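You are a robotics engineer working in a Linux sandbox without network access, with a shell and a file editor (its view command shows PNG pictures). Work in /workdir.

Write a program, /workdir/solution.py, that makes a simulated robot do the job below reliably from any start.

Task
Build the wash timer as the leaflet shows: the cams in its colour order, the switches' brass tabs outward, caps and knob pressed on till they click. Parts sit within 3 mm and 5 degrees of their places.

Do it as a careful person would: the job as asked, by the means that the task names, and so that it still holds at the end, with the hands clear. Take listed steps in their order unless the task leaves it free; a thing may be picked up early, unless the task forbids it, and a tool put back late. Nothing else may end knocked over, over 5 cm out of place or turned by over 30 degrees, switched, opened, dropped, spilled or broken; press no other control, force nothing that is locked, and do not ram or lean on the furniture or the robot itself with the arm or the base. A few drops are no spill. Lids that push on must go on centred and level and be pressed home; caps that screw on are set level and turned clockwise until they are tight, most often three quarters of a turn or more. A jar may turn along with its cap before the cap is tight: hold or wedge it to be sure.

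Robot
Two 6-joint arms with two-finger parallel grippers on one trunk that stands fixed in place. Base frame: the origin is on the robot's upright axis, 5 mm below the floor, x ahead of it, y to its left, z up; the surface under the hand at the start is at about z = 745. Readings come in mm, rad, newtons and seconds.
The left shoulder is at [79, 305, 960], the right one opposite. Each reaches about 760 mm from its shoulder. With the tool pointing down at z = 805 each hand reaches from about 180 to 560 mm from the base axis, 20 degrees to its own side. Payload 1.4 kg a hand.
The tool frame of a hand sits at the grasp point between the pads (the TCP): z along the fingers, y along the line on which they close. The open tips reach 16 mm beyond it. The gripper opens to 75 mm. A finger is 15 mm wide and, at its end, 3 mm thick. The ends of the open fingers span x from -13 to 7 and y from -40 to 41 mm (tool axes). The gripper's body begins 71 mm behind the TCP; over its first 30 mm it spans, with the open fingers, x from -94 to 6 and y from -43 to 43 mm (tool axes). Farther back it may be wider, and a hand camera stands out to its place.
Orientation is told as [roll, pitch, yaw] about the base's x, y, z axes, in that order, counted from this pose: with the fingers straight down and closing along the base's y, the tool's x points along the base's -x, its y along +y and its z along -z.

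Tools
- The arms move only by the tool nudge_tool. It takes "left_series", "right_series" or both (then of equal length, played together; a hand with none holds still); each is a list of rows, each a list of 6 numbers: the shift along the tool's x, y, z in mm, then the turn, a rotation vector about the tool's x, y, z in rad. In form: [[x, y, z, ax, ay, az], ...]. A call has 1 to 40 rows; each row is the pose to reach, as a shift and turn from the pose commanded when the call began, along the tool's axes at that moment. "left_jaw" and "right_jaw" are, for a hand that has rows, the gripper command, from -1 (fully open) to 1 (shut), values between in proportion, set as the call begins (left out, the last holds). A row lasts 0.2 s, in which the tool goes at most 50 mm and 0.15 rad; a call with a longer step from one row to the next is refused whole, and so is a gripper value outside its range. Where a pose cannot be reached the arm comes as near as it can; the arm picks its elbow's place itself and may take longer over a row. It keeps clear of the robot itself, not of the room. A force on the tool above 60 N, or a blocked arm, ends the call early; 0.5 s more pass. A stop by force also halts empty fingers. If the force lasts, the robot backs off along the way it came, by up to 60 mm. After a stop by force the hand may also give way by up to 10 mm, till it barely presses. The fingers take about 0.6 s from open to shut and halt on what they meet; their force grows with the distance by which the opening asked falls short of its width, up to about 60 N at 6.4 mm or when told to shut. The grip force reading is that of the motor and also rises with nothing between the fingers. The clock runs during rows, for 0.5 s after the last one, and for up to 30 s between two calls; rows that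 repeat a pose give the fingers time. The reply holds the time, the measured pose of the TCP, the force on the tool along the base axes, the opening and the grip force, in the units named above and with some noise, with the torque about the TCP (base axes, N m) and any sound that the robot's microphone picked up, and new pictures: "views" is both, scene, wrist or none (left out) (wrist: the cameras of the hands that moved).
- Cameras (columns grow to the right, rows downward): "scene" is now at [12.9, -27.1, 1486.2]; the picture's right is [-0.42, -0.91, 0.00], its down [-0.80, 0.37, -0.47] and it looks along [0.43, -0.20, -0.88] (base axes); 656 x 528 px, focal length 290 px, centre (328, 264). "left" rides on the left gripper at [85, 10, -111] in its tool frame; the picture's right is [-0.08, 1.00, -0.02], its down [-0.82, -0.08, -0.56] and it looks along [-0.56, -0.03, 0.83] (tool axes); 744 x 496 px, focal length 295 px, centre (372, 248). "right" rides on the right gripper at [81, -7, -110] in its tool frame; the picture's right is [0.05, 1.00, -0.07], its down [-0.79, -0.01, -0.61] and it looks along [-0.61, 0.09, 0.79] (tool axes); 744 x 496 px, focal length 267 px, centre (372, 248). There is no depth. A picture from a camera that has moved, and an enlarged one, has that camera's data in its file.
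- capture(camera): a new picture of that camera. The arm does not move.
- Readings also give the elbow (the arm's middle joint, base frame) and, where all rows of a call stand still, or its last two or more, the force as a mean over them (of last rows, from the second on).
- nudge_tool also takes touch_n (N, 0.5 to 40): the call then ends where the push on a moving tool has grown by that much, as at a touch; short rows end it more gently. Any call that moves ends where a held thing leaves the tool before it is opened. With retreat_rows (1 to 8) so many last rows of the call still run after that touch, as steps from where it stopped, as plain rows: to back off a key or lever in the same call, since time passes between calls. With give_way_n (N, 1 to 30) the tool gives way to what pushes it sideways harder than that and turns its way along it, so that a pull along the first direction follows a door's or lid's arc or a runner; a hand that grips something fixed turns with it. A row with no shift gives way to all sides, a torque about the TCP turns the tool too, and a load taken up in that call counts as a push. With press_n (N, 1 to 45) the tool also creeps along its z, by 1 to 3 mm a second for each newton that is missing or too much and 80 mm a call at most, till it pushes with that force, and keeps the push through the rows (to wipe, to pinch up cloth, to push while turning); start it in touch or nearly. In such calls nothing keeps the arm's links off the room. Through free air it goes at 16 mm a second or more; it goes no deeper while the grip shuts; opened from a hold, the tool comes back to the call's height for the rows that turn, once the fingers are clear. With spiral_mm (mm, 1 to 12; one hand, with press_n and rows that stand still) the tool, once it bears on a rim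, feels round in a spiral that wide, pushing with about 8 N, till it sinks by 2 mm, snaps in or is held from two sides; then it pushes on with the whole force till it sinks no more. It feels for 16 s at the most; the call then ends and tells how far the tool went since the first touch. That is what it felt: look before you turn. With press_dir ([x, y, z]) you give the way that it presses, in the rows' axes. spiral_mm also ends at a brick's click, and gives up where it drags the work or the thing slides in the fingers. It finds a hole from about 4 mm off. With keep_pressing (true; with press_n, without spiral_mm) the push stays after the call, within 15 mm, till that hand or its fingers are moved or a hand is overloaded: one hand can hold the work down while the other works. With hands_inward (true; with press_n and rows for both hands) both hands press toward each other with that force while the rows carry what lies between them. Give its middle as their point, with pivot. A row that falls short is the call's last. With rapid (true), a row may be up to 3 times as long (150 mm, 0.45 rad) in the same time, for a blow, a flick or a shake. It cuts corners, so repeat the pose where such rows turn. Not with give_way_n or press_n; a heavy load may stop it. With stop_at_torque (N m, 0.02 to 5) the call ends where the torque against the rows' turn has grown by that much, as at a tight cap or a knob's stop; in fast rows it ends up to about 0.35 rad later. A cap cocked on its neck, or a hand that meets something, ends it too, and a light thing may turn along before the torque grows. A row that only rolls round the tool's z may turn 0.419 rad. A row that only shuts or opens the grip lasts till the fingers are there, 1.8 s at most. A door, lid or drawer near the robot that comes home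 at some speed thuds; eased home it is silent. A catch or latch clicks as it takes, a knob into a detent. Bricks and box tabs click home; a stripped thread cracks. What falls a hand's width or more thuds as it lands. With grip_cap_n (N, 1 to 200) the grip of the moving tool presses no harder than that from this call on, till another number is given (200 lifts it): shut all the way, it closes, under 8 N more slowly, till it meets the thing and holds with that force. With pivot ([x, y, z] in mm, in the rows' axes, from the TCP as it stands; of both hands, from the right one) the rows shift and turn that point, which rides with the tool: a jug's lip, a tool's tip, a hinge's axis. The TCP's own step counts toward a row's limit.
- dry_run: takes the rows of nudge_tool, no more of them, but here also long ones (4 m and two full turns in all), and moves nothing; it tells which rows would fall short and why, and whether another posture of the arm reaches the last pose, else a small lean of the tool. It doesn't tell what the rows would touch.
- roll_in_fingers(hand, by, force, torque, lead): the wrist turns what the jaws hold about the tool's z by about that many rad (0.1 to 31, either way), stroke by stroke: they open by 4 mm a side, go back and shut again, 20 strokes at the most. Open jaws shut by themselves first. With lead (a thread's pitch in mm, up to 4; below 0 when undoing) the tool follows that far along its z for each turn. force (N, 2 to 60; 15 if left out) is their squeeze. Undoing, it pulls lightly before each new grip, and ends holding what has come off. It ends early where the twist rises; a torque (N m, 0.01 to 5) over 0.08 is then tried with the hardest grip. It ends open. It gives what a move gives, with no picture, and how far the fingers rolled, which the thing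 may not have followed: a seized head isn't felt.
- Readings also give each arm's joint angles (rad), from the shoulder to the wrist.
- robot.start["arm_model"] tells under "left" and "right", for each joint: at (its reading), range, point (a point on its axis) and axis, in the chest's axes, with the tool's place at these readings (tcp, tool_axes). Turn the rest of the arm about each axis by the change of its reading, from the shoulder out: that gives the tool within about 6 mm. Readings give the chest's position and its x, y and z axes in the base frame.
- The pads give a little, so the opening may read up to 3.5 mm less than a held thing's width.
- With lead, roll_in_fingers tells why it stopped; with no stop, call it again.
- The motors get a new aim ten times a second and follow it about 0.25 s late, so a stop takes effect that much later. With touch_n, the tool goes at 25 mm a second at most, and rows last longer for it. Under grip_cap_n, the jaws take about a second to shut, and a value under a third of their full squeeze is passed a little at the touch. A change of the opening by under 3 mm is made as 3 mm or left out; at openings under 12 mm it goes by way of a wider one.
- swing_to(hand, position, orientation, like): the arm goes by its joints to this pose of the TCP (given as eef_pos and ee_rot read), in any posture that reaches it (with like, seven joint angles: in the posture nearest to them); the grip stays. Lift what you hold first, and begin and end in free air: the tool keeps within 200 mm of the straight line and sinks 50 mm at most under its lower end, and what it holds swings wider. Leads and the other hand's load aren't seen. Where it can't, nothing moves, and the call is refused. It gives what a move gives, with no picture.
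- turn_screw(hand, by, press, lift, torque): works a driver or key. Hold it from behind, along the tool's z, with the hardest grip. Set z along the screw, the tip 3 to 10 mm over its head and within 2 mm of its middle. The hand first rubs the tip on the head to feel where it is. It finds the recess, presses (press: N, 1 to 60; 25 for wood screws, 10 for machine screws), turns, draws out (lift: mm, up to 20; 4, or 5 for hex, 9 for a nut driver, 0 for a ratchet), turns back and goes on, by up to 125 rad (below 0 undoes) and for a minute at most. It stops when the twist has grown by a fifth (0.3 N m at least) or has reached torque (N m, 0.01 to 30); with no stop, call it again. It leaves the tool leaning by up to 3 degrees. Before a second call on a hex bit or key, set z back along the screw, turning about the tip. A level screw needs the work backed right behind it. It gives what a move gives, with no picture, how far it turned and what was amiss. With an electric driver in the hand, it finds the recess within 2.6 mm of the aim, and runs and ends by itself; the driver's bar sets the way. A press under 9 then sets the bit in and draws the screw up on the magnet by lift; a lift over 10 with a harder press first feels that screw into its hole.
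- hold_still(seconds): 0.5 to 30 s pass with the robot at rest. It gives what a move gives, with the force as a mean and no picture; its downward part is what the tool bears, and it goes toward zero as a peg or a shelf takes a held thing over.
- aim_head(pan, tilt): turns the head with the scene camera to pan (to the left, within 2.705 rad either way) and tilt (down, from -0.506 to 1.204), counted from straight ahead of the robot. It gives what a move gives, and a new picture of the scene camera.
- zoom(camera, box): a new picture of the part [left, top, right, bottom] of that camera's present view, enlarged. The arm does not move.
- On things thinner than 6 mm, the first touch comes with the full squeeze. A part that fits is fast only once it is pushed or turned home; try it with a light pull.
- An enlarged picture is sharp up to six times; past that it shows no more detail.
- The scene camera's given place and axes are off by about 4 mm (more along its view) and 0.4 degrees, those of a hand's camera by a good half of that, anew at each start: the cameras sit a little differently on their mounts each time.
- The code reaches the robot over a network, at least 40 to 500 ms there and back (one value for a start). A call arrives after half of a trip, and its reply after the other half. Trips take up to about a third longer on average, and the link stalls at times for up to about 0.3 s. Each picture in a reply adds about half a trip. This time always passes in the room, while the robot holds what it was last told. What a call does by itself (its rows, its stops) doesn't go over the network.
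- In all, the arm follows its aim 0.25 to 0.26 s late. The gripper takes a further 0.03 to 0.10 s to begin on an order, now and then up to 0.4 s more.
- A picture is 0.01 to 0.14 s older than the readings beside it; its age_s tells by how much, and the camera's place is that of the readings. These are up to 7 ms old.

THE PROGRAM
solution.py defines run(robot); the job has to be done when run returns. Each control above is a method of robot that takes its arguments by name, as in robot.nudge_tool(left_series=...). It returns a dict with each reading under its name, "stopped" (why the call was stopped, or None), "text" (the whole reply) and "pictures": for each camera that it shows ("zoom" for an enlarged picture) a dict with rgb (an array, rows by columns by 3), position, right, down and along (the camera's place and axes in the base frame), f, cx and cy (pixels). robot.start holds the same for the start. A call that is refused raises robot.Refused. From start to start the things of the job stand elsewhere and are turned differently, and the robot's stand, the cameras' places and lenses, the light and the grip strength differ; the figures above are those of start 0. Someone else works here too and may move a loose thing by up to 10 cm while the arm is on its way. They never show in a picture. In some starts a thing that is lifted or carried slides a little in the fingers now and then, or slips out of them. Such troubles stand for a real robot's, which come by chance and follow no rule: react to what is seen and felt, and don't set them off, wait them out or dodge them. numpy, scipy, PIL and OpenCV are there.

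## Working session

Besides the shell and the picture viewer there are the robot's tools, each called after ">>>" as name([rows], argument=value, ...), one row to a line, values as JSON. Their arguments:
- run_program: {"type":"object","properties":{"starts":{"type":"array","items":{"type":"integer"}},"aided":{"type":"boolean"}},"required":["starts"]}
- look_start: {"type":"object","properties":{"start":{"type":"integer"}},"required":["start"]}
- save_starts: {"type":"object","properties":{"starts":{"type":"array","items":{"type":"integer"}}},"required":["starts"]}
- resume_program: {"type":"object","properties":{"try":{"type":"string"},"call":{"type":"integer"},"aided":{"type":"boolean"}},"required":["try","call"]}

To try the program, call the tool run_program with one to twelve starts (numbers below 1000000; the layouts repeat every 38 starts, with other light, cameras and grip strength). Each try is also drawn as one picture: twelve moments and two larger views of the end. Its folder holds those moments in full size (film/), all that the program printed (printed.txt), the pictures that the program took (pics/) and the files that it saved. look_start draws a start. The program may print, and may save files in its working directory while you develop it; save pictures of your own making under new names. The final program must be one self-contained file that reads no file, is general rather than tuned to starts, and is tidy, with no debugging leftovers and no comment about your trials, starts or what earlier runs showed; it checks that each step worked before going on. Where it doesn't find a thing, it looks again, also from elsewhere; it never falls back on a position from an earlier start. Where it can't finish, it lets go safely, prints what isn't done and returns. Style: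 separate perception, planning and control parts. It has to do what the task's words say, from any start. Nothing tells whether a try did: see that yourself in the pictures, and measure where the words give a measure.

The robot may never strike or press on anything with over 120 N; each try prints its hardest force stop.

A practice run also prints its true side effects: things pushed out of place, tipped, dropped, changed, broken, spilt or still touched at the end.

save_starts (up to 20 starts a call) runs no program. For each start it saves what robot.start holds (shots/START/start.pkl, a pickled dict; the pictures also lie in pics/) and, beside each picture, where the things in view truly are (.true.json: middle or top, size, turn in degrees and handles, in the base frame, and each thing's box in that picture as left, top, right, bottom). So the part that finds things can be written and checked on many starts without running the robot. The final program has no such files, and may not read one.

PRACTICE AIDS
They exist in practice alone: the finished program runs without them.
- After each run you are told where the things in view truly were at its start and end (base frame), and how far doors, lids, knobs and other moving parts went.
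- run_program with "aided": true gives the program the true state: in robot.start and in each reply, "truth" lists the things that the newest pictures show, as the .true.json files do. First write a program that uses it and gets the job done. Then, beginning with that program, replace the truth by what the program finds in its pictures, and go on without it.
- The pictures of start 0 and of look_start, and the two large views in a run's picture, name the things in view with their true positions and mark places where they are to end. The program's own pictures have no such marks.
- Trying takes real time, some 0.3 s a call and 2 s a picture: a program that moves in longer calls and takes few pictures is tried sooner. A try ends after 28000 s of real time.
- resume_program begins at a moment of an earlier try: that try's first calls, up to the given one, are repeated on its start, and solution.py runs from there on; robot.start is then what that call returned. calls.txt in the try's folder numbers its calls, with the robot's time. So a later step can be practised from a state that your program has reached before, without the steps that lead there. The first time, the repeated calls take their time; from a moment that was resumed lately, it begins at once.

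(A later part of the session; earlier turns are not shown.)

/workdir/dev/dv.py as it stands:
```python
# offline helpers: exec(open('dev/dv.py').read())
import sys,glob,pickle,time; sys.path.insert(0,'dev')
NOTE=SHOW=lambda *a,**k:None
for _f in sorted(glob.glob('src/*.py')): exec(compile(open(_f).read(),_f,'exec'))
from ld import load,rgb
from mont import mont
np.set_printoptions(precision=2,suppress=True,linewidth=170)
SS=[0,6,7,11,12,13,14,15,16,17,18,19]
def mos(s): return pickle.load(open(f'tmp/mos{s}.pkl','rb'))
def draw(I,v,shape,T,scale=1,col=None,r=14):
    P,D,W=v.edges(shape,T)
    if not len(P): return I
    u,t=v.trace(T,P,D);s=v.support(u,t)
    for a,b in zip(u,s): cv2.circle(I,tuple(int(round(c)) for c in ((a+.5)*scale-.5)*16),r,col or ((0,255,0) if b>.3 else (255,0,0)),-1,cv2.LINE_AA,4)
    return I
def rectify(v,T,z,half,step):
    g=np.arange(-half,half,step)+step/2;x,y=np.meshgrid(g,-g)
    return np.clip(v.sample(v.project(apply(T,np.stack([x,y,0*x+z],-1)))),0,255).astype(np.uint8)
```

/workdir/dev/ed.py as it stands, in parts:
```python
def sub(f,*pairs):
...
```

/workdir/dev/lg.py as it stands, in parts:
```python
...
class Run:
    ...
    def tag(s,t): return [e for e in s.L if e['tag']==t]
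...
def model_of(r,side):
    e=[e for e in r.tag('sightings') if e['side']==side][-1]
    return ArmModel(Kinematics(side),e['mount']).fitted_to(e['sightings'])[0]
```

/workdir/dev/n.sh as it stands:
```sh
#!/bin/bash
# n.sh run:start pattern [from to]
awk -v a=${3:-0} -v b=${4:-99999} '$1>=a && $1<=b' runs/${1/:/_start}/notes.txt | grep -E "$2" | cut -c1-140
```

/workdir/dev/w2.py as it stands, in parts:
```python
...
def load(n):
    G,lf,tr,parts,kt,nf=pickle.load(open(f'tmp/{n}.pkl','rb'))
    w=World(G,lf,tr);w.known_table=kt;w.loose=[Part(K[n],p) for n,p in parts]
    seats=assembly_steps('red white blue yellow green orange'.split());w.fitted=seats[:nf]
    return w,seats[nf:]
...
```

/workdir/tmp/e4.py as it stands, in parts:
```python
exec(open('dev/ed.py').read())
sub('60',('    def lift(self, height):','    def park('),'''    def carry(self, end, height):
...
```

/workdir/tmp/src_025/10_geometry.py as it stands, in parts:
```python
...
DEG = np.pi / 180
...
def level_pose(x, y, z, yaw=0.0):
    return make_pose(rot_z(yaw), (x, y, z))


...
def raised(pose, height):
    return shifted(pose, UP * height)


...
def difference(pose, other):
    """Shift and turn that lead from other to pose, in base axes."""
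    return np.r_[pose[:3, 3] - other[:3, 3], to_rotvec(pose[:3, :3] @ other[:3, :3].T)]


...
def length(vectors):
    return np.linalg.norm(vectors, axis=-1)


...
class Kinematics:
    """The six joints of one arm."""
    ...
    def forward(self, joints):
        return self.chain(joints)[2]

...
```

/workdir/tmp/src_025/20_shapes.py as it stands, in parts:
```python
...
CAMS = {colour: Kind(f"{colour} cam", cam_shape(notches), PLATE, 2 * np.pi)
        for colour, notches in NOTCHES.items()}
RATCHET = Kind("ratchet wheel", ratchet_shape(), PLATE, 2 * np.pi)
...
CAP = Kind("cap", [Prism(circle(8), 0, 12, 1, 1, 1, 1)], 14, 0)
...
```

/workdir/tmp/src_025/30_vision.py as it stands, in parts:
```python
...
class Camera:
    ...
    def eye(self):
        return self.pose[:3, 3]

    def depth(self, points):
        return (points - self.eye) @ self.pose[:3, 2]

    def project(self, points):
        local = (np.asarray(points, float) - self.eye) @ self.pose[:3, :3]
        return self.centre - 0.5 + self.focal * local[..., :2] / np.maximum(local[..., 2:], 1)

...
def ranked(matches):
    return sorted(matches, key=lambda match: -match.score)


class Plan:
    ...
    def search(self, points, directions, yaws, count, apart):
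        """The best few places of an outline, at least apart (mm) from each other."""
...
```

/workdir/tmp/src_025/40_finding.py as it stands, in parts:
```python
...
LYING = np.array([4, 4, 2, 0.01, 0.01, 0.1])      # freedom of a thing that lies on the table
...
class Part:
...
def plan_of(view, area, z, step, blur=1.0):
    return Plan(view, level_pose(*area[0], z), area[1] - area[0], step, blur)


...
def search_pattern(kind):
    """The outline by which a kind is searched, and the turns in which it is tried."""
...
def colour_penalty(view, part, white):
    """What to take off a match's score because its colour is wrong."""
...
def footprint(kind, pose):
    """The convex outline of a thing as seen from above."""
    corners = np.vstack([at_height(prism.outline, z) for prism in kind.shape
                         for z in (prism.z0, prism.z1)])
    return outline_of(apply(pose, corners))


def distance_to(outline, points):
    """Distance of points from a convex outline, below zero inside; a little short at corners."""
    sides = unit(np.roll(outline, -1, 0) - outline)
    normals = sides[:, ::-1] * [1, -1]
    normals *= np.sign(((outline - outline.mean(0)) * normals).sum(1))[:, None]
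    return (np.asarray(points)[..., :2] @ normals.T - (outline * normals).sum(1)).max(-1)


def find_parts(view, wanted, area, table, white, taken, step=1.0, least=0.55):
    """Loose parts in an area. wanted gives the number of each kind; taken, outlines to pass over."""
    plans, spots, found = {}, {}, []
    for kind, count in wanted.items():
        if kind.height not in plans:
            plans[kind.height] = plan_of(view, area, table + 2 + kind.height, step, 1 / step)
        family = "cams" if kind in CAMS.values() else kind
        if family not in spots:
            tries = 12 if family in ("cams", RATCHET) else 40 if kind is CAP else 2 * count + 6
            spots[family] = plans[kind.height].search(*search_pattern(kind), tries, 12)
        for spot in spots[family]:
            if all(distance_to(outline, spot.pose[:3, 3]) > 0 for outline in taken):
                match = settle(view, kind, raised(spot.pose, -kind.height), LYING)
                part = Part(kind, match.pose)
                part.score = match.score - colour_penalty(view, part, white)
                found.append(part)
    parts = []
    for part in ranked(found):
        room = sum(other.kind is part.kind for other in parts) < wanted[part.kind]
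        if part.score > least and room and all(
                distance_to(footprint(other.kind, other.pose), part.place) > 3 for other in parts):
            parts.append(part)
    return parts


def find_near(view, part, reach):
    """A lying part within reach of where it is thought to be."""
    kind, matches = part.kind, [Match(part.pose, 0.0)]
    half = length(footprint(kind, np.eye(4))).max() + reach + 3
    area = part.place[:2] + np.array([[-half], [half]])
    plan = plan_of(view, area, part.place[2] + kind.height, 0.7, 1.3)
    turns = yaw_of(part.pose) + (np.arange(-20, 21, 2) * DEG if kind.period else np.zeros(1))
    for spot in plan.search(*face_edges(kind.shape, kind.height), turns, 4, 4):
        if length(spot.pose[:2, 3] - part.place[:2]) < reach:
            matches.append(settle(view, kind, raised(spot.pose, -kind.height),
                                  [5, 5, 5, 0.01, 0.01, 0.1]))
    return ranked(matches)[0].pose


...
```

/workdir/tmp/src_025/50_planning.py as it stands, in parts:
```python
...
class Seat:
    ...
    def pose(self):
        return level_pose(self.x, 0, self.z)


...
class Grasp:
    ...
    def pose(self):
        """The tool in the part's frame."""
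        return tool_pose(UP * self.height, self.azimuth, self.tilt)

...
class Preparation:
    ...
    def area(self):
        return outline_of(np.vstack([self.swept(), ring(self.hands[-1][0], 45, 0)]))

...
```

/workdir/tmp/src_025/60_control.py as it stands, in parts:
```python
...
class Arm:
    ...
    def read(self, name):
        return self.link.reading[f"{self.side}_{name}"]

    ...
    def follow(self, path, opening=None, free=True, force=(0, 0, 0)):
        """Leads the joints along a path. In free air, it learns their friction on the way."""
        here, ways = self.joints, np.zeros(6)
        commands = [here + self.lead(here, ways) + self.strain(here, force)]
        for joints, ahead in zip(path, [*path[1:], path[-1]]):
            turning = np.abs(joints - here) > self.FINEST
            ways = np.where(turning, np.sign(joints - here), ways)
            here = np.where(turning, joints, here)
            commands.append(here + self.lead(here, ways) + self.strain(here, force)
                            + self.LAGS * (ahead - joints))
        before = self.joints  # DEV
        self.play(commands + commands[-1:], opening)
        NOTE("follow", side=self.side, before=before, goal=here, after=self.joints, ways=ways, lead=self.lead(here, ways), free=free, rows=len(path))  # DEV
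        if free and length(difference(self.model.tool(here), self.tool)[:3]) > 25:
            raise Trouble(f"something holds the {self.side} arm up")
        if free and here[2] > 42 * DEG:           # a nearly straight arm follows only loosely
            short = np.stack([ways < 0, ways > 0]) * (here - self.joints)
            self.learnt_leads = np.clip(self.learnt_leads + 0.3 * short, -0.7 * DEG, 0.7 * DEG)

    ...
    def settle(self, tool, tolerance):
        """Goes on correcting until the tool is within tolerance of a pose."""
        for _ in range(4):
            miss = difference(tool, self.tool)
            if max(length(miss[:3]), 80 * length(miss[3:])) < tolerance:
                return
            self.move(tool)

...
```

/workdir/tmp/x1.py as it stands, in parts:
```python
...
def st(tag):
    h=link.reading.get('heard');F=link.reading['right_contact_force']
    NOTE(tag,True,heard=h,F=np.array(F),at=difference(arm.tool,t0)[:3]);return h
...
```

View /workdir/runs/025_start21/film.png

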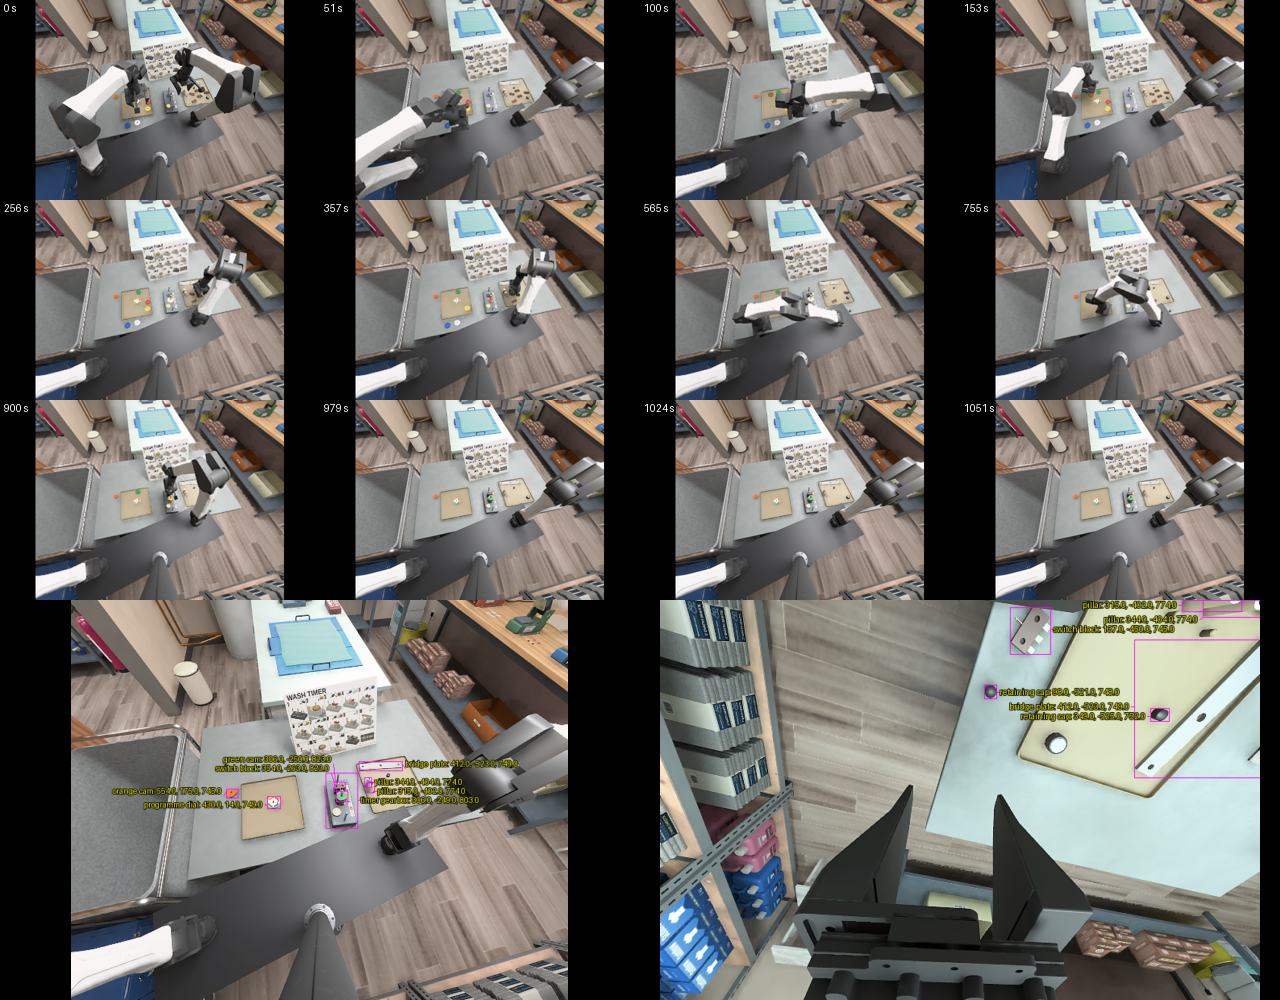

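```bash
cd /workdir; sed -n 135,228p src/10_geometry.py; cat src/45_arm_model.py | sed -n 5,40p; cat dev/dw.py; cat > tmp/a.py <<'EOF'
exec(open('dev/lg.py').read())
R=Run('025:21')
e=R.tag('world')[-1];print([(n[:3],np.round(p[:3,3]).astype(int).tolist()) for n,p in e['loose']]);print(e['known'].round())
EOF
python3 tmp/a.py; grep -h " survey" runs/02[45]_*/notes.txt | grep -v "^$" | sed 's/.*low=//' | sort | uniq -c | sort -k2 | head -50 | tr '\n' ' '
```

```text
    return cv2.convexHull(np.float32(points)[:, :2].copy())[:, 0].astype(float)


def hull_planes(points):
    """A convex solid as rows (normal, offset): inside is where normal . p <= offset."""
    equations = np.unique(ConvexHull(points).equations.round(5), axis=0)
    return equations * [1, 1, 1, -1]


def moved_planes(pose, planes):
    normals = planes[:, :3] @ pose[:3, :3].T
    return np.c_[normals, planes[:, 3] + normals @ pose[:3, 3]]


def hidden_by(planes, points, eye):
    """Which points cannot be seen from the eye because the convex solid is in the way."""
    room = planes[:, 3] - points @ planes[:, :3].T
    slope = (eye - points) @ planes[:, :3].T
    cut = room / np.where(np.abs(slope) < 1e-9, 1e-9, slope)
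    return np.where(slope < 0, cut, 0).max(1).clip(0) < np.where(slope >= 0, cut, 1).min(1)


class Kinematics:
    """The six joints of one arm."""

    LOW = np.array([-2.583, -1.536, 0.035, -1.536, 0.035, -2.059])
    HIGH = np.array([3.019, 2.059, 3.054, 1.536, 3.107, 2.059])
    UPPER_ARM, WRIST, SHOULDER_OFFSET = 264.0, 74.0, 20.0
    FOREARM = np.array([-60.0, 0.0, 245.0])
    ELBOW_OFFSET, LEAST_ELBOW = np.arctan2(60, 245), 0.58
    TOOL = np.array([44.0, 0.0, 166.3])

    def __init__(self, side):
        self.sign = 1 if side == "right" else -1
        self.shoulder = SHOULDERS[side]

    def chain(self, joints):
        """A point on each joint's axis, the axes, and the pose of the tool."""
        rotation = rot_z(self.sign * joints[0])
        point = self.shoulder + rotation[:, 0] * self.SHOULDER_OFFSET
        points, axes = [self.shoulder], [UP * self.sign]
        for angle, link in zip(joints[1:4], (UP * self.UPPER_ARM, self.FOREARM, UP * self.WRIST)):
            points.append(point)
            axes.append(rotation[:, 1])
            rotation = rotation @ rot_y(angle)
            point = point + rotation @ link
        rotation = rotation @ rot_x(self.sign * (joints[4] - np.pi / 2))
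        points += [point, point]
        axes += [self.sign * rotation[:, 0], self.sign * rotation[:, 2]]
        rotation = rotation @ rot_z(self.sign * joints[5])
        return np.array(points), np.array(axes), make_pose(rotation, point + rotation @ self.TOOL)

    def forward(self, joints):
        return self.chain(joints)[2]

    def jacobian(self, joints, point):
        """Shift of a point (given in the tool frame) and turn of the tool, per joint angle."""
        points, axes, tool = self.chain(joints)
        return np.c_[np.cross(axes, apply(tool, point) - points), axes].T

    def weight_torques(self, joints):
        """Roughly what the arm's own weight puts on each joint, in N m."""
        points, axes, tool = self.chain(joints)
        centres = np.vstack([(points[1:5] + points[2:6]) / 2, points[5] + 75 * tool[:3, 2]])
        weights = np.array([14.4, 9.6, 4.6, 3.9, 6.9]) * np.triu(np.ones((6, 5)), -1)
        levers = (weights @ centres - weights.sum(1)[:, None] * points) / 1000
        return levers[:, 0] * axes[:, 1] - levers[:, 1] * axes[:, 0]

    def inverse(self, pose):
        """Joint angles for a pose of the tool; the arm falls short where that is too far off."""
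        wrist = pose[:3, 3] - pose[:3, :3] @ self.TOOL - self.shoulder
        swing = np.arctan2(wrist[1], wrist[0])
        rest = rot_z(-swing) @ pose[:3, :3]
        pitch = np.arctan2(rest[0, 2], rest[2, 2]) % (2 * np.pi)
        rest = rot_y(-pitch) @ rest
        side = np.arctan2(-rest[1, 2], rest[2, 2])
        rest = rot_x(-side) @ rest
        out = np.hypot(*wrist[:2]) - self.SHOULDER_OFFSET - self.WRIST * np.sin(pitch)
        up = wrist[2] - self.WRIST * np.cos(pitch)
        upper, fore = self.UPPER_ARM, length(self.FOREARM)
        reach = upper**2 + fore**2 + 2 * upper * fore * np.cos(self.LEAST_ELBOW - self.ELBOW_OFFSET)
        out = min(out, np.sqrt(max(reach - up**2, 0)))
        bend = np.arccos(np.clip((out**2 + up**2 - upper**2 - fore**2) / (2 * upper * fore), -1, 1))
        lift = np.arctan2(out, up) - np.arctan2(fore * np.sin(bend), upper + fore * np.cos(bend))
        elbow = bend + self.ELBOW_OFFSET
        return np.array([self.sign * swing, lift, elbow, pitch - lift - elbow,
                         self.sign * side + np.pi / 2, self.sign * yaw_of(rest)])

    def margin(self, joints):
        """How far the joints are from their stops."""
        return min((joints - self.LOW).min(), (self.HIGH - joints).min())

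    def clipped(self, joints, margin=2.5 * DEG):
        return np.clip(joints, self.LOW + margin, self.HIGH - margin)
# ==================================================================================================

class ArmModel:
    """An arm with the errors of its joints' zeros, its sag, its foot and its camera's mount."""

    USUAL = np.r_[[0] * 6, 0, 0.0009, 0.0007, 0.003, 0.005, 0, 0, 0, 0, 0, -0.015, 0, [0] * 6]
    SPREADS = np.r_[0.01, 0.01, 0.015, 0.045, 0.03, 0.045, 0, 0.0005, 0.0015, 0.004, 0.004, 0,
                    8, 6, 6, 0.005, 0.005, 0, 3, 3, 3, 0.004, 0.004, 0.004]
    SCATTER = np.array([0.5, 0.5, 0.6, 0.0025, 0.0025, 0.002])

    def __init__(self, ideal, mount, errors=0.0):
        self.ideal, self.given_mount = ideal, mount
        self.zeros, self.sag, foot, camera = np.split(self.USUAL + errors * self.SPREADS, 4)
        self.foot = make_pose(from_rotvec(foot[3:]), foot[:3])
        self.foot[:3, 3] += ideal.shoulder - self.foot[:3, :3] @ ideal.shoulder
        self.from_foot = invert(self.foot)
        self.mount = make_pose(from_rotvec(camera[3:]) @ mount[:3, :3], mount[:3, 3] + camera[:3])

    def tool(self, joints):
        bent = joints + self.zeros + self.sag * self.ideal.weight_torques(joints)
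        return self.foot @ self.ideal.forward(bent)

    def jacobian(self, joints, point):
        return np.kron(np.eye(2), self.foot[:3, :3]) @ self.ideal.jacobian(joints + self.zeros, point)

    def joints(self, tool):
        """Joint angles within their stops that bring the tool to a pose, or near to it."""
        joints = self.ideal.clipped(self.ideal.inverse(self.from_foot @ tool)) - self.zeros
        return self.ideal.clipped(joints - self.sag * self.ideal.weight_torques(joints))

    def margin(self, tool):
        """As an angle: how far a pose is from a joint's stop, a straight elbow or the shoulder."""
        joints = self.ideal.inverse(self.from_foot @ tool)
        out = length((apply(tool, [[0, 0, 0], [95, 0, -117]]) - self.ideal.shoulder)[:, :2])
        return min(self.ideal.margin(joints), self.ideal.margin(joints - self.zeros),
                   joints[2] - self.ideal.LEAST_ELBOW, (out.min() - 110) / 300)
def draw_world(w,extra=(),S=.75):
    I=np.full((int(800*S),int(1000*S),3),255,np.uint8);y0=w.gearbox[1,3]+420
    def P(o,c,t=1): cv2.polylines(I,[np.int32(np.c_[y0-o[:,1],850-o[:,0]]*S)],True,c,t,cv2.LINE_AA)
    for o in w.tray_outlines(): P(o,(160,120,60))
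    for p in TRAY_PEGS: P(apply(sorted(w.trays,key=lambda t:t[1,3])[0],at_height(p,0)),(160,120,60))
    P(w.known_table,(200,200,200));P(footprint(GEARBOX,w.gearbox),(0,0,0));P(BASE_PLATE[1],(99,99,99));P(apply(w.leaflet,at_height(LEAFLET[0].outline,0)),(0,150,0))
    for p in w.loose: P(footprint(p.kind,p.pose),(0,0,255))
    for s in SIDES: P(circle(500,*SHOULDERS[s][:2]),(255,200,200));P(circle(5,*SHOULDERS[s][:2]),(255,0,0))
    for o in extra: P(o,(255,0,255))
    return I
[('bri', [406, -521, 744]), ('ora', [547, 176, 740]), ('pil', [339, -402, 744]), ('cap', [343, -523, 744]), ('dia', [425, 17, 744]), ('pil', [310, -400, 744]), ('gre', [512, -20, 744]), ('kno', [205, -580, 744]), ('cap', [665, -444, 740]), ('swi', [621, -215, 740])]
[[ 673. -444.]
 [ 673. -443.]
 [ 648. -213.]
 [ 570.  181.]
 [ 570.  182.]
 [ 569.  182.]
 [ 569.  183.]
 [ 569.  184.]
 [ 569.  185.]
 [ 568.  185.]
 [ 568.  186.]
 [ 568.  187.]
 [ 567.  188.]
 [ 567.  188.]
 [ 566.  189.]
 [ 566.  190.]
 [ 565.  190.]
 [ 565.  191.]
 [ 564.  192.]
 [ 564.  192.]
 [ 563.  193.]
 [ 563.  193.]
 [ 562.  194.]
 [ 562.  194.]
 [ 561.  195.]
 [ 560.  195.]
 [ 560.  196.]
 [ 559.  196.]
 [ 558.  197.]
 [ 558.  197.]
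 [ 557.  197.]
 [ 556.  198.]
 [ 555.  198.]
 [ 555.  198.]
 [ 554.  198.]
 [ 543.  199.]
 [ 247.  170.]
 [ 247.  169.]
 [ 246.  169.]
 [ 245.  169.]
 [ 244.  169.]
 [ 244.  169.]
 [ 243.  168.]
 [ 242.  168.]
 [ 241.  168.]
 [ 241.  167.]
 [ 240.  167.]
 [ 239.  167.]
 [ 238.  166.]
 [ 238.  166.]
 [ 237.  165.]
 [ 237.  165.]
 [ 236.  164.]
 [ 235.  164.]
 [ 235.  163.]
 [ 234.  163.]
 [ 234.  162.]
 [ 233.  161.]
 [ 233.  161.]
 [ 232.  160.]
 [ 232.  160.]
 [ 231.  159.]
 [ 231.  158.]
 [ 230.  157.]
 [ 230.  157.]
 [ 230.  156.]
 [ 229.  155.]
 [ 229.  154.]
 [ 229.  154.]
 [ 229.  153.]
 [ 228.  152.]
 [ 228.  151.]
 [ 218.   71.]
 [ 218.   70.]
 [ 148. -604.]
 [ 406. -663.]
 [ 670. -450.]
 [ 671. -449.]
 [ 672. -449.]
 [ 672. -448.]
 [ 673. -447.]
 [ 673. -446.]
 [ 673. -445.]]
      3 [(0.6, 'cap')]       3 [(0.61, 'cap')]       4 [(0.62, 'switch')]       4 [(0.63, 'switch')]       6 [(0.64, 'cap')]       1 [(0.64, 'ratchet wheel')]       5 [(0.64, 'switch')]       3 [(0.65, 'cap')]       1 [(0.65, 'knob')]       3 [(0.66, 'cap')]       9 [(0.67, 'cap')]       4 [(0.67, 'ratchet wheel')]      12 [(0.68, 'cap')]       2 [(0.68, 'ratchet wheel')]       3 [(0.69, 'cap')]       6 [(0.7, 'cap')]       5 [(0.71, 'cap')]       8 [(0.71, 'ratchet wheel')]       1 [(0.72, 'cap')]       7 [(0.72, 'ratchet wheel')]       3 [(0.73, 'cap')]       5 [(0.73, 'ratchet wheel')]       3 [(0.74, 'ratchet wheel')]       1 [(0.74, 'switch')]       2 [(0.75, 'ratchet wheel')]       1 [(0.76, 'ratchet wheel')]       2 [(0.77, 'ratchet wheel')]       1 [(0.78, 'pillar')]       3 [(0.79, 'ratchet wheel')]       2 [(0.8, 'ratchet wheel')]       1 [(0.81, 'ratchet wheel')]       2 [(0.83, 'pillar')]       2 [(0.85, 'pillar')]       1 [(0.86, 'cap')]       1 [(0.86, 'pillar')]       1 [(0.86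, 'switch')]       1 [(0.87, 'cap')]       1 [(0.88, 'green cam')]       1 [(0.89, 'knob')]       2 [(0.9, 'green cam')]       4 [(0.9, 'knob')]       3 [(0.9, 'switch')]       1 [(0.91, 'green cam')]      26 [(0.91, 'knob')]       1 [(0.91, 'switch')]       1 [(0.92, 'cap')]       1 [(0.92, 'green cam')]       5 [(0.92, 'knob')]       1 [(0.93, 'cap')]       2 [(0.93, 'knob')] 
```

```bash
cd /workdir && cat > tmp/a.py <<'EOF'
exec(open('dev/lg.py').read())
W=pickle.load(open('tmp/worlds.pkl','rb'))
for s in range(20,28):
    e=Run('025:%d'%s).tag('world')[0];L=list(e['loose'])
    if s==21:
        L=[(n,p) for n,p in L if p[0,3]<600]
        z=e['gearbox'][2,3]
        L+=[('switch',level_pose(137-5,-450+2,z,-27*DEG)@level_pose(-4,0,0)),('cap',level_pose(98-5,-521+2,z))]
    print(s,len(L),sorted((round(p[0,3]),round(p[1,3]),n[:3]) for n,p in L)[:2]);W[s]=(e['gearbox'],e['leaflet'],e['trays'],L)
pickle.dump(W,open('tmp/worlds.pkl','wb'))
for s in range(20): print(s,sorted((round(p[0,3]),round(p[1,3]),n[:3]) for n,p in W[s][3])[:2],end=';')
EOF
python3 tmp/a.py; export OMP_NUM_THREADS=1; python3 dev/t4.py 21 26 27; grep -h "would meet\|robot's body" runs/*/notes.txt | cut -c1-220; grep -l "would meet\|robot's body" runs/*/notes.txt; grep -n "SHOULDERS =" src/*
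```

```text
20 20 [(329, -569, 'swi'), (344, -438, 'swi')]
21 20 [(93, -519, 'cap'), (128, -446, 'swi')]
22 20 [(278, 243, 'whi'), (309, 166, 'blu')]
23 20 [(271, 164, 'ora'), (272, 259, 'whi')]
24 20 [(343, 285, 'blu'), (383, 452, 'gre')]
25 20 [(238, -549, 'cap'), (248, -488, 'swi')]
26 20 [(280, -532, 'cap'), (288, -451, 'swi')]
27 20 [(222, -635, 'swi'), (237, -509, 'kno')]
0 [(251, -575, 'swi'), (257, -483, 'cap')];1 [(179, -626, 'swi'), (202, -499, 'swi')];2 [(287, -483, 'swi'), (290, 136, 'red')];3 [(263, 279, 'gre'), (279, 146, 'whi')];4 [(286, -278, 'cap'), (291, -226, 'swi')];5 [(303, 228, 'red'), (391, 372, 'whi')];6 [(316, -479, 'cap'), (335, -419, 'swi')];7 [(301, 263, 'blu'), (313, 192, 'whi')];8 [(380, 230, 'dia'), (388, -463, 'swi')];9 [(298, 127, 'gre'), (308, 287, 'whi')];10 [(273, 297, 'gre'), (323, 169, 'ora')];11 [(296, 487, 'blu'), (316, 328, 'ora')];12 [(263, -167, 'cap'), (310, -77, 'cap')];13 [(274, -387, 'cap'), (287, -528, 'swi')];14 [(316, 297, 'gre'), (346, 223, 'whi')];15 [(351, -318, 'swi'), (352, -214, 'swi')];16 [(352, -487, 'swi'), (357, 99, 'ora')];17 [(266, -495, 'kno'), (314, -420, 'cap')];18 [(253, 243, 'red'), (279, 120, 'blu')];19 [(226, -614, 'swi'), (226, -515, 'swi')];21 11 swi:(dr30 t30)R0 swi:(dr30 t24)R10 swi:XXX
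26 12 swi:(dr30 t30)R10 swi:(dr30 t30)R10 cap:XXX
27 20 bri:(dr50 t30)R10
162 TEXT left hand out of reach, approached as far as the arm can: row 3 (row 3: the arm would meet the robot's body; short by 7.0 mm and 0.0 rad)
162 trouble what=the left arm stopped short: row 3 (row 3: the arm would meet the robot's body; short by 7.0 mm and 0.0 rad)
186 TEXT left hand out of reach, approached as far as the arm can: row 2 (row 2: the arm would meet the robot's body; short by 3.0 mm and 0.0 rad)
186 trouble what=the left arm stopped short: row 2 (row 2: the arm would meet the robot's body; short by 3.0 mm and 0.0 rad)
210 TEXT left hand out of reach, approached as far as the arm can: row 2 (row 2: the arm would meet the robot's body; short by 5.0 mm and 0.0 rad)
210 trouble what=the left arm stopped short: row 2 (row 2: the arm would meet the robot's body; short by 5.0 mm and 0.0 rad)
288 TEXT right hand out of reach, approached as far as the arm can: row 6 (row 6: the arm would meet the robot's body; short by 4.0 mm and 0.0 rad)
288 trouble what=the right arm stopped short: row 6 (row 6: the arm would meet the robot's body; short by 4.0 mm and 0.0 rad)
runs/011_start12/notes.txt
runs/025_start21/notes.txt
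src/10_geometry.py:27:SHOULDERS = {"left": np.array([60.0, 300.0, 960.0]), "right": np.array([60.0, -300.0, 960.0])}
```

```bash
cd /workdir; cat dev/w2.py; ls tmp/x2[16]_*; python3 dev/w2.py x21_11 $(basename tmp/x26_*.pkl .pkl)
```

```text
__name__='x'
exec(open('dev/t4.py').read());exec(open('dev/dw.py').read())
def load(n):
    G,lf,tr,parts,kt,nf=pickle.load(open(f'tmp/{n}.pkl','rb'))
    w=World(G,lf,tr);w.known_table=kt;w.loose=[Part(K[n],p) for n,p in parts]
    seats=assembly_steps('red white blue yellow green orange'.split());w.fitted=seats[:nf]
    return w,seats[nf:]
if 'w2' in sys.argv[0]:
  Is=[]
  for n in sys.argv[1:]:
    w,seats=load(n);Is.append(draw_world(w,S=.7))
  from PIL import Image
  Image.fromarray(np.hstack(Is)).save('tmp/m.png')
tmp/x21_11.pkl
tmp/x26_17.pkl
```

View /workdir/tmp/m.png

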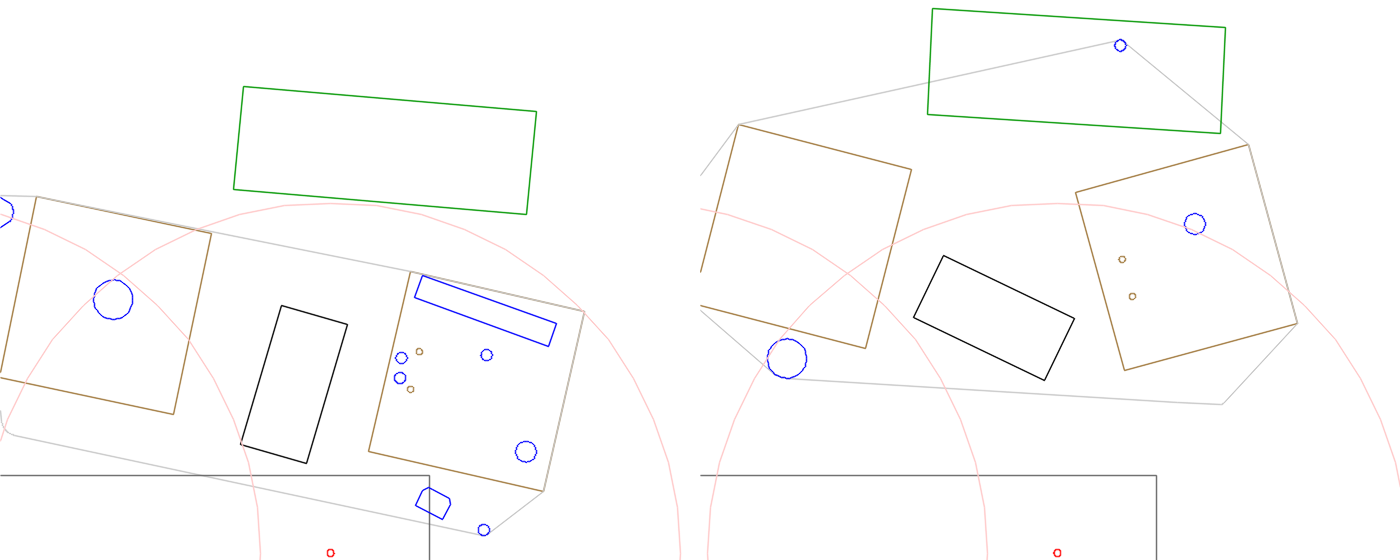

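```bash
cd /workdir
dev/n.sh 025:23 "move |trouble|seen|down|taken|survey|pressed" 650 830 | cut -c1-135; echo; dev/n.sh 025:42 "move |trouble|seen|down|taken|survey" 498 545 | cut -c1-135;  dev/n.sh 025:42 "move |trouble|seen|down|taken|survey" 620 700 | cut -c1-135; grep -h " down " runs/02[45]_*/notes.txt | sed 's/.*miss=\[//' | awk '{printf "%d\n", $3+100.5}' | sort -n | uniq -c | awk '{printf "%d:%d ", $2-100, $1}'
```

```text
664 move kind=pillar side=right cost=0.03 tilt=10.00 stop=False
667 seen d=[1.30 -2.69 0.31 -0.06 -0.19 -0.12]
669 seen2 d=[-0.05 0.88 -0.07 0.04 -0.02 -0.16] miss=[2.02 0.27 3.96 0.11 -0.74 -0.31]
670 down miss=[-1.80 1.72 -1.84 -0.09 0.44 0.13]
673 taken w=15.00 d=[0.29 0.11 0.34 0.37 0.21 -0.48]
709 move kind=bridge side=right cost=4.27 tilt=37.00 stop=True
711 seen d=[-2.58 -9.82 2.87 0.12 -0.03 0.45]
713 seen2 d=[3.40 3.79 -0.22 -0.60 -0.08 0.14] miss=[7.22 7.56 3.87 0.00 -1.01 0.39]
715 down miss=[-3.61 -3.10 -13.0 0.27 0.85 -0.52]
716 trouble what=something is in the way of the fingers
732 survey g=0.92 n=5 of=5 trays=[515.6 -352.1 23.5 487.2 209.8 18.5] low=[(0.91, 'knob')]
732 move kind=bridge side=right cost=4.92 tilt=37.00 stop=True
736 seen d=[-6.34 -9.15 4.21 -0.13 -0.18 -0.65]
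738 seen2 d=[3.01 4.34 -0.81 -0.41 -0.07 0.15] miss=[2.05 5.53 -1.74 -0.10 0.08 0.10]
740 down miss=[-5.67 0.37 -11.5 1.15 1.19 -0.48]
741 trouble what=something is in the way of the fingers
757 survey g=0.92 n=5 of=5 trays=[515.6 -352.1 23.5 487.2 209.8 18.5] low=[(0.91, 'knob')]
757 move kind=bridge side=right cost=0.00 drag=[0.00 0.00 8.00]
759 seen d=[0.87 -0.42 -0.27 0.02 -0.09 0.21]
764 pressed miss=[1.64 0.89 -0.21 -0.04 -0.73 0.07]
782 survey g=0.92 n=5 of=5 trays=[511.3 -354.0 23.5 487.2 209.8 18.5] low=[(0.91, 'knob')]
782 move kind=bridge side=right cost=4.52 tilt=37.00 stop=True
783 trouble what=something holds the right arm up
799 survey g=0.93 n=5 of=5 trays=[511.3 -354.0 23.5 487.2 209.8 18.5] low=[(0.91, 'knob')]
799 move kind=cap side=right cost=2.22 tilt=18.00 stop=True
801 seen d=[-0.63 -1.21 0.89 -0.18 -0.24 -0.40]
803 seen2 d=[0.88 1.43 -0.02 -0.05 -0.16 0.88] miss=[-2.18 -0.33 -3.37 0.20 0.79 0.92]
805 down miss=[-1.69 -0.01 -1.46 0.19 0.36 0.01]
808 taken w=14.70 d=[2.73 0.45 1.41 -0.10 0.73 -0.48]
814 down miss=[-2.90 -2.18 1.62 -0.49 0.42 0.29]
816 move kind=bridge side=right cost=0.00 drag=[0.00 0.00 8.00]
819 seen d=[0.96 1.06 -0.19 0.21 0.05 0.54]
825 pressed miss=[-0.16 2.55 -2.50 0.17 -0.05 0.03]

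504 move kind=switch side=right cost=3.37 tilt=0.00 stop=False
506 seen d=[-2.48 1.22 1.03 0.19 0.35 0.06]
508 seen2 d=[0.55 0.30 -0.91 0.27 0.06 0.24] miss=[1.35 0.26 -0.89 0.35 0.10 0.01]
510 down miss=[0.22 1.73 -7.64 0.08 -0.06 0.02]
511 trouble what=something is in the way of the fingers
527 survey g=0.95 n=11 of=11 trays=[471.9 -308.9 -10.1 618.8 265.6 -24.1] low=[(0.83, 'pillar')]
527 move kind=switch side=right cost=0.00 drag=[0.00 -13.0 8.00]
529 seen d=[0.93 -0.18 -1.91 -0.37 0.42 0.08]
629 move kind=switch side=right cost=3.21 tilt=0.00 stop=False
631 seen d=[-1.22 0.27 1.00 0.08 0.29 0.05]
633 seen2 d=[-0.43 0.58 -0.87 0.40 0.13 0.19] miss=[0.19 -0.14 0.08 0.35 0.05 -0.02]
634 down miss=[1.38 -0.67 -7.46 0.07 -0.35 0.03]
635 trouble what=something is in the way of the fingers
651 survey g=0.93 n=9 of=9 trays=[471.8 -309.5 -10.1 618.8 265.6 -24.1] low=[(0.85, 'pillar')]
651 move kind=switch side=right cost=3.79 tilt=0.00 stop=False
655 seen d=[-2.18 1.43 0.58 0.13 0.37 0.06]
657 seen2 d=[-0.07 -1.03 -0.15 0.29 0.03 0.11] miss=[0.15 -0.76 -1.59 0.28 -0.02 -0.01]
659 down miss=[0.58 -0.14 -7.12 0.10 -0.46 -0.05]
660 trouble what=something is in the way of the fingers
676 survey g=0.93 n=9 of=9 trays=[471.8 -309.5 -10.1 618.8 265.6 -24.1] low=[(0.85, 'pillar')]
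676 move kind=switch side=right cost=0.45 drag=[0.00 13.0 8.00]
678 seen d=[-2.14 0.57 0.24 -0.09 0.11 0.08]
-13:1 -11:1 -8:2 -7:2 -5:3 -4:3 -3:17 -2:55 -1:150 0:335 1:235 2:88 3:22 4:2 5:2 6:2 8:1 
```

```bash
cd /workdir && cat > tmp/a.py <<'EOF'
exec(open('dev/lg.py').read())
R=Run('025:23');C={e['n']:e['reply'] for e in R.tag('call')}
for e in R.tag('follow'):
    if 710<=e['n']<=716 or 736<=e['n']<=740 or e['n']==783: print(e['n'],'goal',(e['goal']/DEG).round(),'move',((e['goal']-e['before'])/DEG)[1:4].round(1),'miss',((e['after']-e['goal'])/DEG)[1:4],'lead',(e['lead']/DEG)[1:4],C[e['n']]['right_contact_force'])
print(model_of(R,'right').zeros/DEG)
import collections
B=collections.defaultdict(list)
for d in glob.glob('runs/02[45]_*'):
    R=Run(d[5:].replace('_start',':'))
    for e in R.tag('follow'):
        if e['free'] and e['goal'][2]<60*DEG:
            k=Kinematics(e['side']);B[int(e['goal'][2]/DEG/3)*3].append(length(difference(k.forward(e['goal']),k.forward(e['after']))[:3]))
for b in sorted(B): print(b,len(B[b]),np.percentile(B[b],[50,90,100]))
EOF
python3 tmp/a.py
```

```text
710 goal [  6.  69.  35.  68. 127.  75.] move [ 28.2 -30.7   1.9] miss [ 0.07  0.49 -0.26] lead [ 1.79  0.49 -0.81] [1.5, 0.2, 2.4]
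712 goal [  5.  69.  47.  55. 127.  73.] move [ -0.5  11.1 -12. ] miss [0.34 0.3  0.29] lead [ 1.78  0.48 -0.82] [-13.0, -1.8, 2.7]
714 goal [  6.  71.  44.  57. 127.  74.] move [ 1.4 -3.1  0.9] miss [-0.03 -0.24  0.19] lead [ 1.69 -1.58  0.92] [-9.1, -2.5, 0.5]
715 goal [  6.  72.  45.  54. 127.  74.] move [ 1.4  1.2 -2.6] miss [-1.32 -0.7   1.04] lead [ 1.71  0.39 -0.9 ] [-6.0, 1.1, 7.2]
716 goal [  6.  69.  41.  60. 128.  73.] move [-1.9 -3.   5. ] miss [ 0.48 -1.42  0.47] lead [-2.15 -1.52  0.85] [5.6, 0.0, -3.6]
737 goal [  5.  69.  47.  55. 127.  73.] move [ -0.5  13.1 -11. ] miss [ 0.03 -0.15 -0.11] lead [ 1.69  0.55 -0.91] [1.5, 0.8, 2.5]
739 goal [  6.  71.  44.  56. 127.  73.] move [ 1.6 -2.4  1.2] miss [ 0.22 -0.61  0.18] lead [ 1.7  -1.5   0.76] [-14.9, -2.8, 1.5]
740 goal [  6.  72.  45.  54. 127.  74.] move [ 1.2  1.6 -2.6] miss [-0.89 -0.92  0.35] lead [ 1.63  0.59 -0.87] [0.5, 2.3, 7.6]
783 goal [  8.  70.  34.  73. 128.  82.] move [ 61.8 -66.3  -4.5] miss [-1.14  0.05 -4.87] lead [ 1.51 -1.71 -1.03] [0.0, -0.9, 3.0]
[-0.49  0.18 -0.65 -3.36 -2.05 -5.13]
30 77 [ 6.63 12.14 17.97]
33 335 [ 5.7  12.36 25.65]
36 129 [ 3.1   7.6  13.98]
39 159 [ 3.12  8.05 16.17]
42 148 [ 2.72  7.1  14.62]
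45 303 [ 2.5   6.23 17.88]
48 298 [ 2.14  5.61 14.83]
51 314 [ 2.17  4.76 11.39]
54 317 [ 1.97  4.49 13.28]
57 327 [ 2.12  4.4  11.3 ]
```

```bash
cd /workdir && cat > tmp/e.py <<'EOF'
exec(open('dev/ed.py').read())
sub('60', "self.tool)[:3]) > 25:", "self.tool)[:3]) > 35:")
sub('40', '''        return self.pose[:3, 3]

''', '''        return self.pose[:3, 3]

    @property
    def sure(self):
        """Whether it matches too well to be something else; fine teeth always match less well."""
        return self.score > (0.6 if self.kind is RATCHET else 0.75)

''',
('def find_parts(', 'def find_near('), '''def find_parts(view, wanted, area, table, white, taken):
    """What looks like loose parts in an area. wanted counts the kinds; taken holds outlines to skip."""
    plans, spots, found = {}, {}, []
    for kind, count in wanted.items():
        if kind.height not in plans:
            plans[kind.height] = plan_of(view, area, table + 2 + kind.height, 1.0)
        family = "cams" if kind in CAMS.values() else kind
        if family not in spots:
            tries = 12 if family in ("cams", RATCHET) else 40 if kind is CAP else 2 * count + 6
            spots[family] = plans[kind.height].search(*search_pattern(kind), tries, 12)
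        for spot in spots[family]:
            if all(distance_to(outline, spot.pose[:3, 3]) > 0 for outline in taken):
                match = settle(view, kind, raised(spot.pose, -kind.height), LYING)
                part = Part(kind, match.pose)
                part.score = match.score - colour_penalty(view, part, white)
                found.append(part)
    return found


def best_parts(found, wanted):
    """The best matches that do not overlap, up to the wanted number of each kind."""
    parts = []
    for part in ranked(found):
        room = sum(other.kind is part.kind for other in parts) < wanted[part.kind]
        if part.score > 0.55 and room and all(
                distance_to(footprint(other.kind, other.pose), part.place) > 3 for other in parts):
            parts.append(part)
    return parts


''')
EOF
sed -n 1,93p src/20_shapes.py; sed -n '/^class Plan/,$p' src/30_vision.py; sed -n '/^def fit/,/^def slide/p' src/30_vision.py
```

```text
# ==================================================================================================
# PERCEPTION: the shapes of things
# ==================================================================================================

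def circle(radius, x=0.0, y=0.0):
    return polar(radius, np.arange(48) * np.pi / 24) + [x, y]


def rectangle(x0, y0, x1, y1):
    return np.array([[x0, y0], [x1, y0], [x1, y1], [x0, y1]], float)


def flatted(radius, flat):
    """A circle with a flat on its -y side."""
    return np.maximum(circle(radius), [-radius, -flat])


def along_outline(outline, spacing):
    """Evenly spaced points on a closed outline, and its direction at them."""
    sides = np.roll(outline, -1, 0) - outline
    marks = np.r_[0, np.cumsum(length(sides))]
    count = max(8, round(marks[-1] / spacing))
    way = (np.arange(count) + 0.5) * marks[-1] / count
    index = np.searchsorted(marks, way) - 1
    directions = unit(sides)[index]
    return outline[index] + directions * (way - marks[index])[:, None], directions


class Prism:
    """An upright piece with a counter-clockwise outline; without height, a mark or a hole's rim.

    top, bottom and side tell how much the edges there count in a fit.
    """

    def __init__(self, outline, z0, z1=None, spacing=2.0, top=1.0, bottom=0.0, side=0.0):
        self.outline, self.z0, self.z1 = outline, z0, z0 if z1 is None else z1
        self.top, self.bottom, self.side, self.spacing = top, bottom, side, spacing
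        self.points, self.directions = along_outline(outline, spacing)
        self.planes = None
        if z1 is not None:
            normals = polar(1, np.arange(16) * np.pi / 8)
            walls = np.c_[at_height(normals, 0), (outline @ normals.T).max(0) + 0.7]
            self.planes = np.vstack([walls, [0, 0, 1, z1 - 0.2], [0, 0, -1, -z0 - 0.2]])

    def edges(self, eye):
        """Points, directions and weight of each edge that faces the eye."""
        if self.top:
            yield at_height(self.points, self.z1), at_height(self.directions, 0), self.top
        grazing = 0.15 * abs(eye[2] - self.z0)
        if self.bottom:
            sight = eye[:2] - self.points
            near = sight[:, 0] * self.directions[:, 1] - sight[:, 1] * self.directions[:, 0]
            near = near > grazing
            yield (at_height(self.points[near], self.z0), at_height(self.directions[near], 0),
                   self.bottom)
        rays = self.outline - eye[:2]
        middle = rays.mean(0)
        if self.side and length(middle) > grazing + length(rays - middle).max():
            bearing = np.arctan2(rays @ [-middle[1], middle[0]], rays @ middle)
            heights = np.arange(self.z0 + self.spacing / 2, self.z1, self.spacing)
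            for corner in self.outline[[bearing.argmin(), bearing.argmax()]]:
                points = np.c_[np.tile(corner, (len(heights), 1)), heights]
                yield points, np.tile(UP, (len(heights), 1)), self.side


def visible_edges(shape, eye):
    """Points, directions and weights of the edges of a list of prisms that the eye can see."""
    edges = [(*edge, index) for index, prism in enumerate(shape) for edge in prism.edges(eye)]
    points, directions = (np.vstack([edge[k] for edge in edges]) for k in (0, 1))
    weights, owners = (np.concatenate([[edge[k]] * len(edge[0]) for edge in edges]) for k in (2, 3))
    seen = np.ones(len(points), bool)
    for index, prism in enumerate(shape):
        if prism.planes is not None:
            seen &= (owners == index) | ~hidden_by(prism.planes, points, eye)
    return points[seen], directions[seen], weights[seen]


def face_edges(shape, z):
    """Points and directions of the level edges at about one height."""
    prisms = [prism for prism in shape
              if prism.top and abs(prism.z1 - z) < 2.1 or prism.bottom and abs(prism.z0 - z) < 1]
    return (np.vstack([prism.points for prism in prisms]),
            np.vstack([prism.directions for prism in prisms]))


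def solids_of(shape, pose):
    return [moved_planes(pose, prism.planes) for prism in shape if prism.planes is not None]


PLATE = 8.0                                       # thickness of all flat parts
DECK, PLINTH = 38.0, 46.0                         # heights on the gearbox
class Plan:
    """A view redrawn as if seen squarely onto a plane, to search it for flat outlines."""

    def __init__(self, view, plane, size, step, blur=1.0):
        """The plane is a pose: the plan runs from its origin along its x and y."""
        self.plane, self.step = plane, step
        grid = np.stack(np.meshgrid(*(np.arange(0, extent, step) for extent in size)), -1)
        pixels = view.project(apply(plane, at_height(grid, 0)))
        self.image = view.sample(pixels)
        self.shown = view.inside(pixels)
        edges = cv2.GaussianBlur(edge_field(self.image) * self.shown[..., None], (0, 0), blur)
        self.padded = [fft.next_fast_len(extent + int(30 / step)) for extent in self.shown.shape]
        self.spectrum = fft.fft2(edges[..., 0] + 1j * edges[..., 1], self.padded)

    def scores(self, points, directions, yaw):
        """How well an outline, turned by yaw, agrees with the plan at each place."""
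        rotation = rot_z(yaw)[:2, :2]
        columns, rows = np.rint(points @ rotation.T / self.step).astype(int).T
        stencil = np.zeros(self.padded, np.complex64)
        np.add.at(stencil, (rows % self.padded[0], columns % self.padded[1]),
                  doubled(directions @ rotation.T) @ [1, 1j] / len(points))
        scores = fft.ifft2(self.spectrum * np.conj(fft.fft2(stencil))).real
        return scores[:self.shown.shape[0], :self.shown.shape[1]]

    def search(self, points, directions, yaws, count, apart):
        """The best few places of an outline, at least apart (mm) from each other."""
        best, best_yaw = np.full(self.shown.shape, -1.0), np.zeros(self.shown.shape)
        for yaw in yaws:
            scores = self.scores(points, directions, yaw)
            best_yaw[scores > best] = yaw
            best = np.maximum(best, scores)
        matches = []
        for _ in range(count):
            _, score, _, (column, row) = cv2.minMaxLoc(best)
            spot = level_pose(column * self.step, row * self.step, 0, best_yaw[row, column])
            matches.append(Match(self.plane @ spot, score))
            cv2.circle(best, (column, row), int(apart / self.step), -1, -1)
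        return matches
def fit(view, shape, guess, freedom, reaches=(8, 5, 3, 2, 2), axes=np.eye(3), expected=None):
    """Draws a shape onto the edges near it.

    freedom tells how far it may shift along and turn about the given axes, from the pose in which
    it is expected, or else from the guess.
    """
    expected = guess if expected is None else expected
    frame = np.kron(np.eye(2), axes)
    prior = frame @ np.diag(1 / np.square(freedom)) @ frame.T
    pose = guess
    for reach in reaches:
        points, directions, weights = view.edges(shape, pose)
        if len(points) < 10:
            return Match(guess, 0.0)
        pixels, tangents = view.trace(pose, points, directions)
        normals = tangents[:, ::-1] * [1, -1]
        offsets, quality = view.edges_near(pixels, tangents, normals, reach)
        for scale in reach / np.array([2, 3, 4]):
            placed = apply(pose, points)
            misses = offsets - ((view.project(placed) - pixels) * normals).sum(1)[:, None]
            trust = quality / (1 + (misses / scale) ** 2) ** 2
            best = np.arange(len(points)), trust.argmax(1)
            misses, trust = misses[best], trust[best] * weights / (2 * scale) ** 2
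            local = (placed - view.eye) @ view.pose[:3, :3]
            pull = np.c_[normals, -(normals * local[:, :2]).sum(1) / local[:, 2]]
            pull = pull * view.focal / local[:, 2:] @ view.pose[:3, :3].T
            jacobian = np.c_[pull, np.cross(placed - pose[:3, 3], pull)]
            stiffness = jacobian.T @ (jacobian * trust[:, None]) + prior
            step = np.linalg.solve(
                stiffness, jacobian.T @ (trust * misses) - prior @ difference(pose, expected))
            pose = make_pose(from_rotvec(step[3:]) @ pose[:3, :3], pose[:3, 3] + step[:3])
    tolerance = max(1.0, 0.3 * view.focal / view.depth(pose[:3, 3]))
    found = (np.abs(misses) < tolerance) & (trust > 0)
    return Match(pose, found @ weights / weights.sum())


def slide(view, shape, guess, reach, turns=(0.0,), keep=1, blur=2.0):
```

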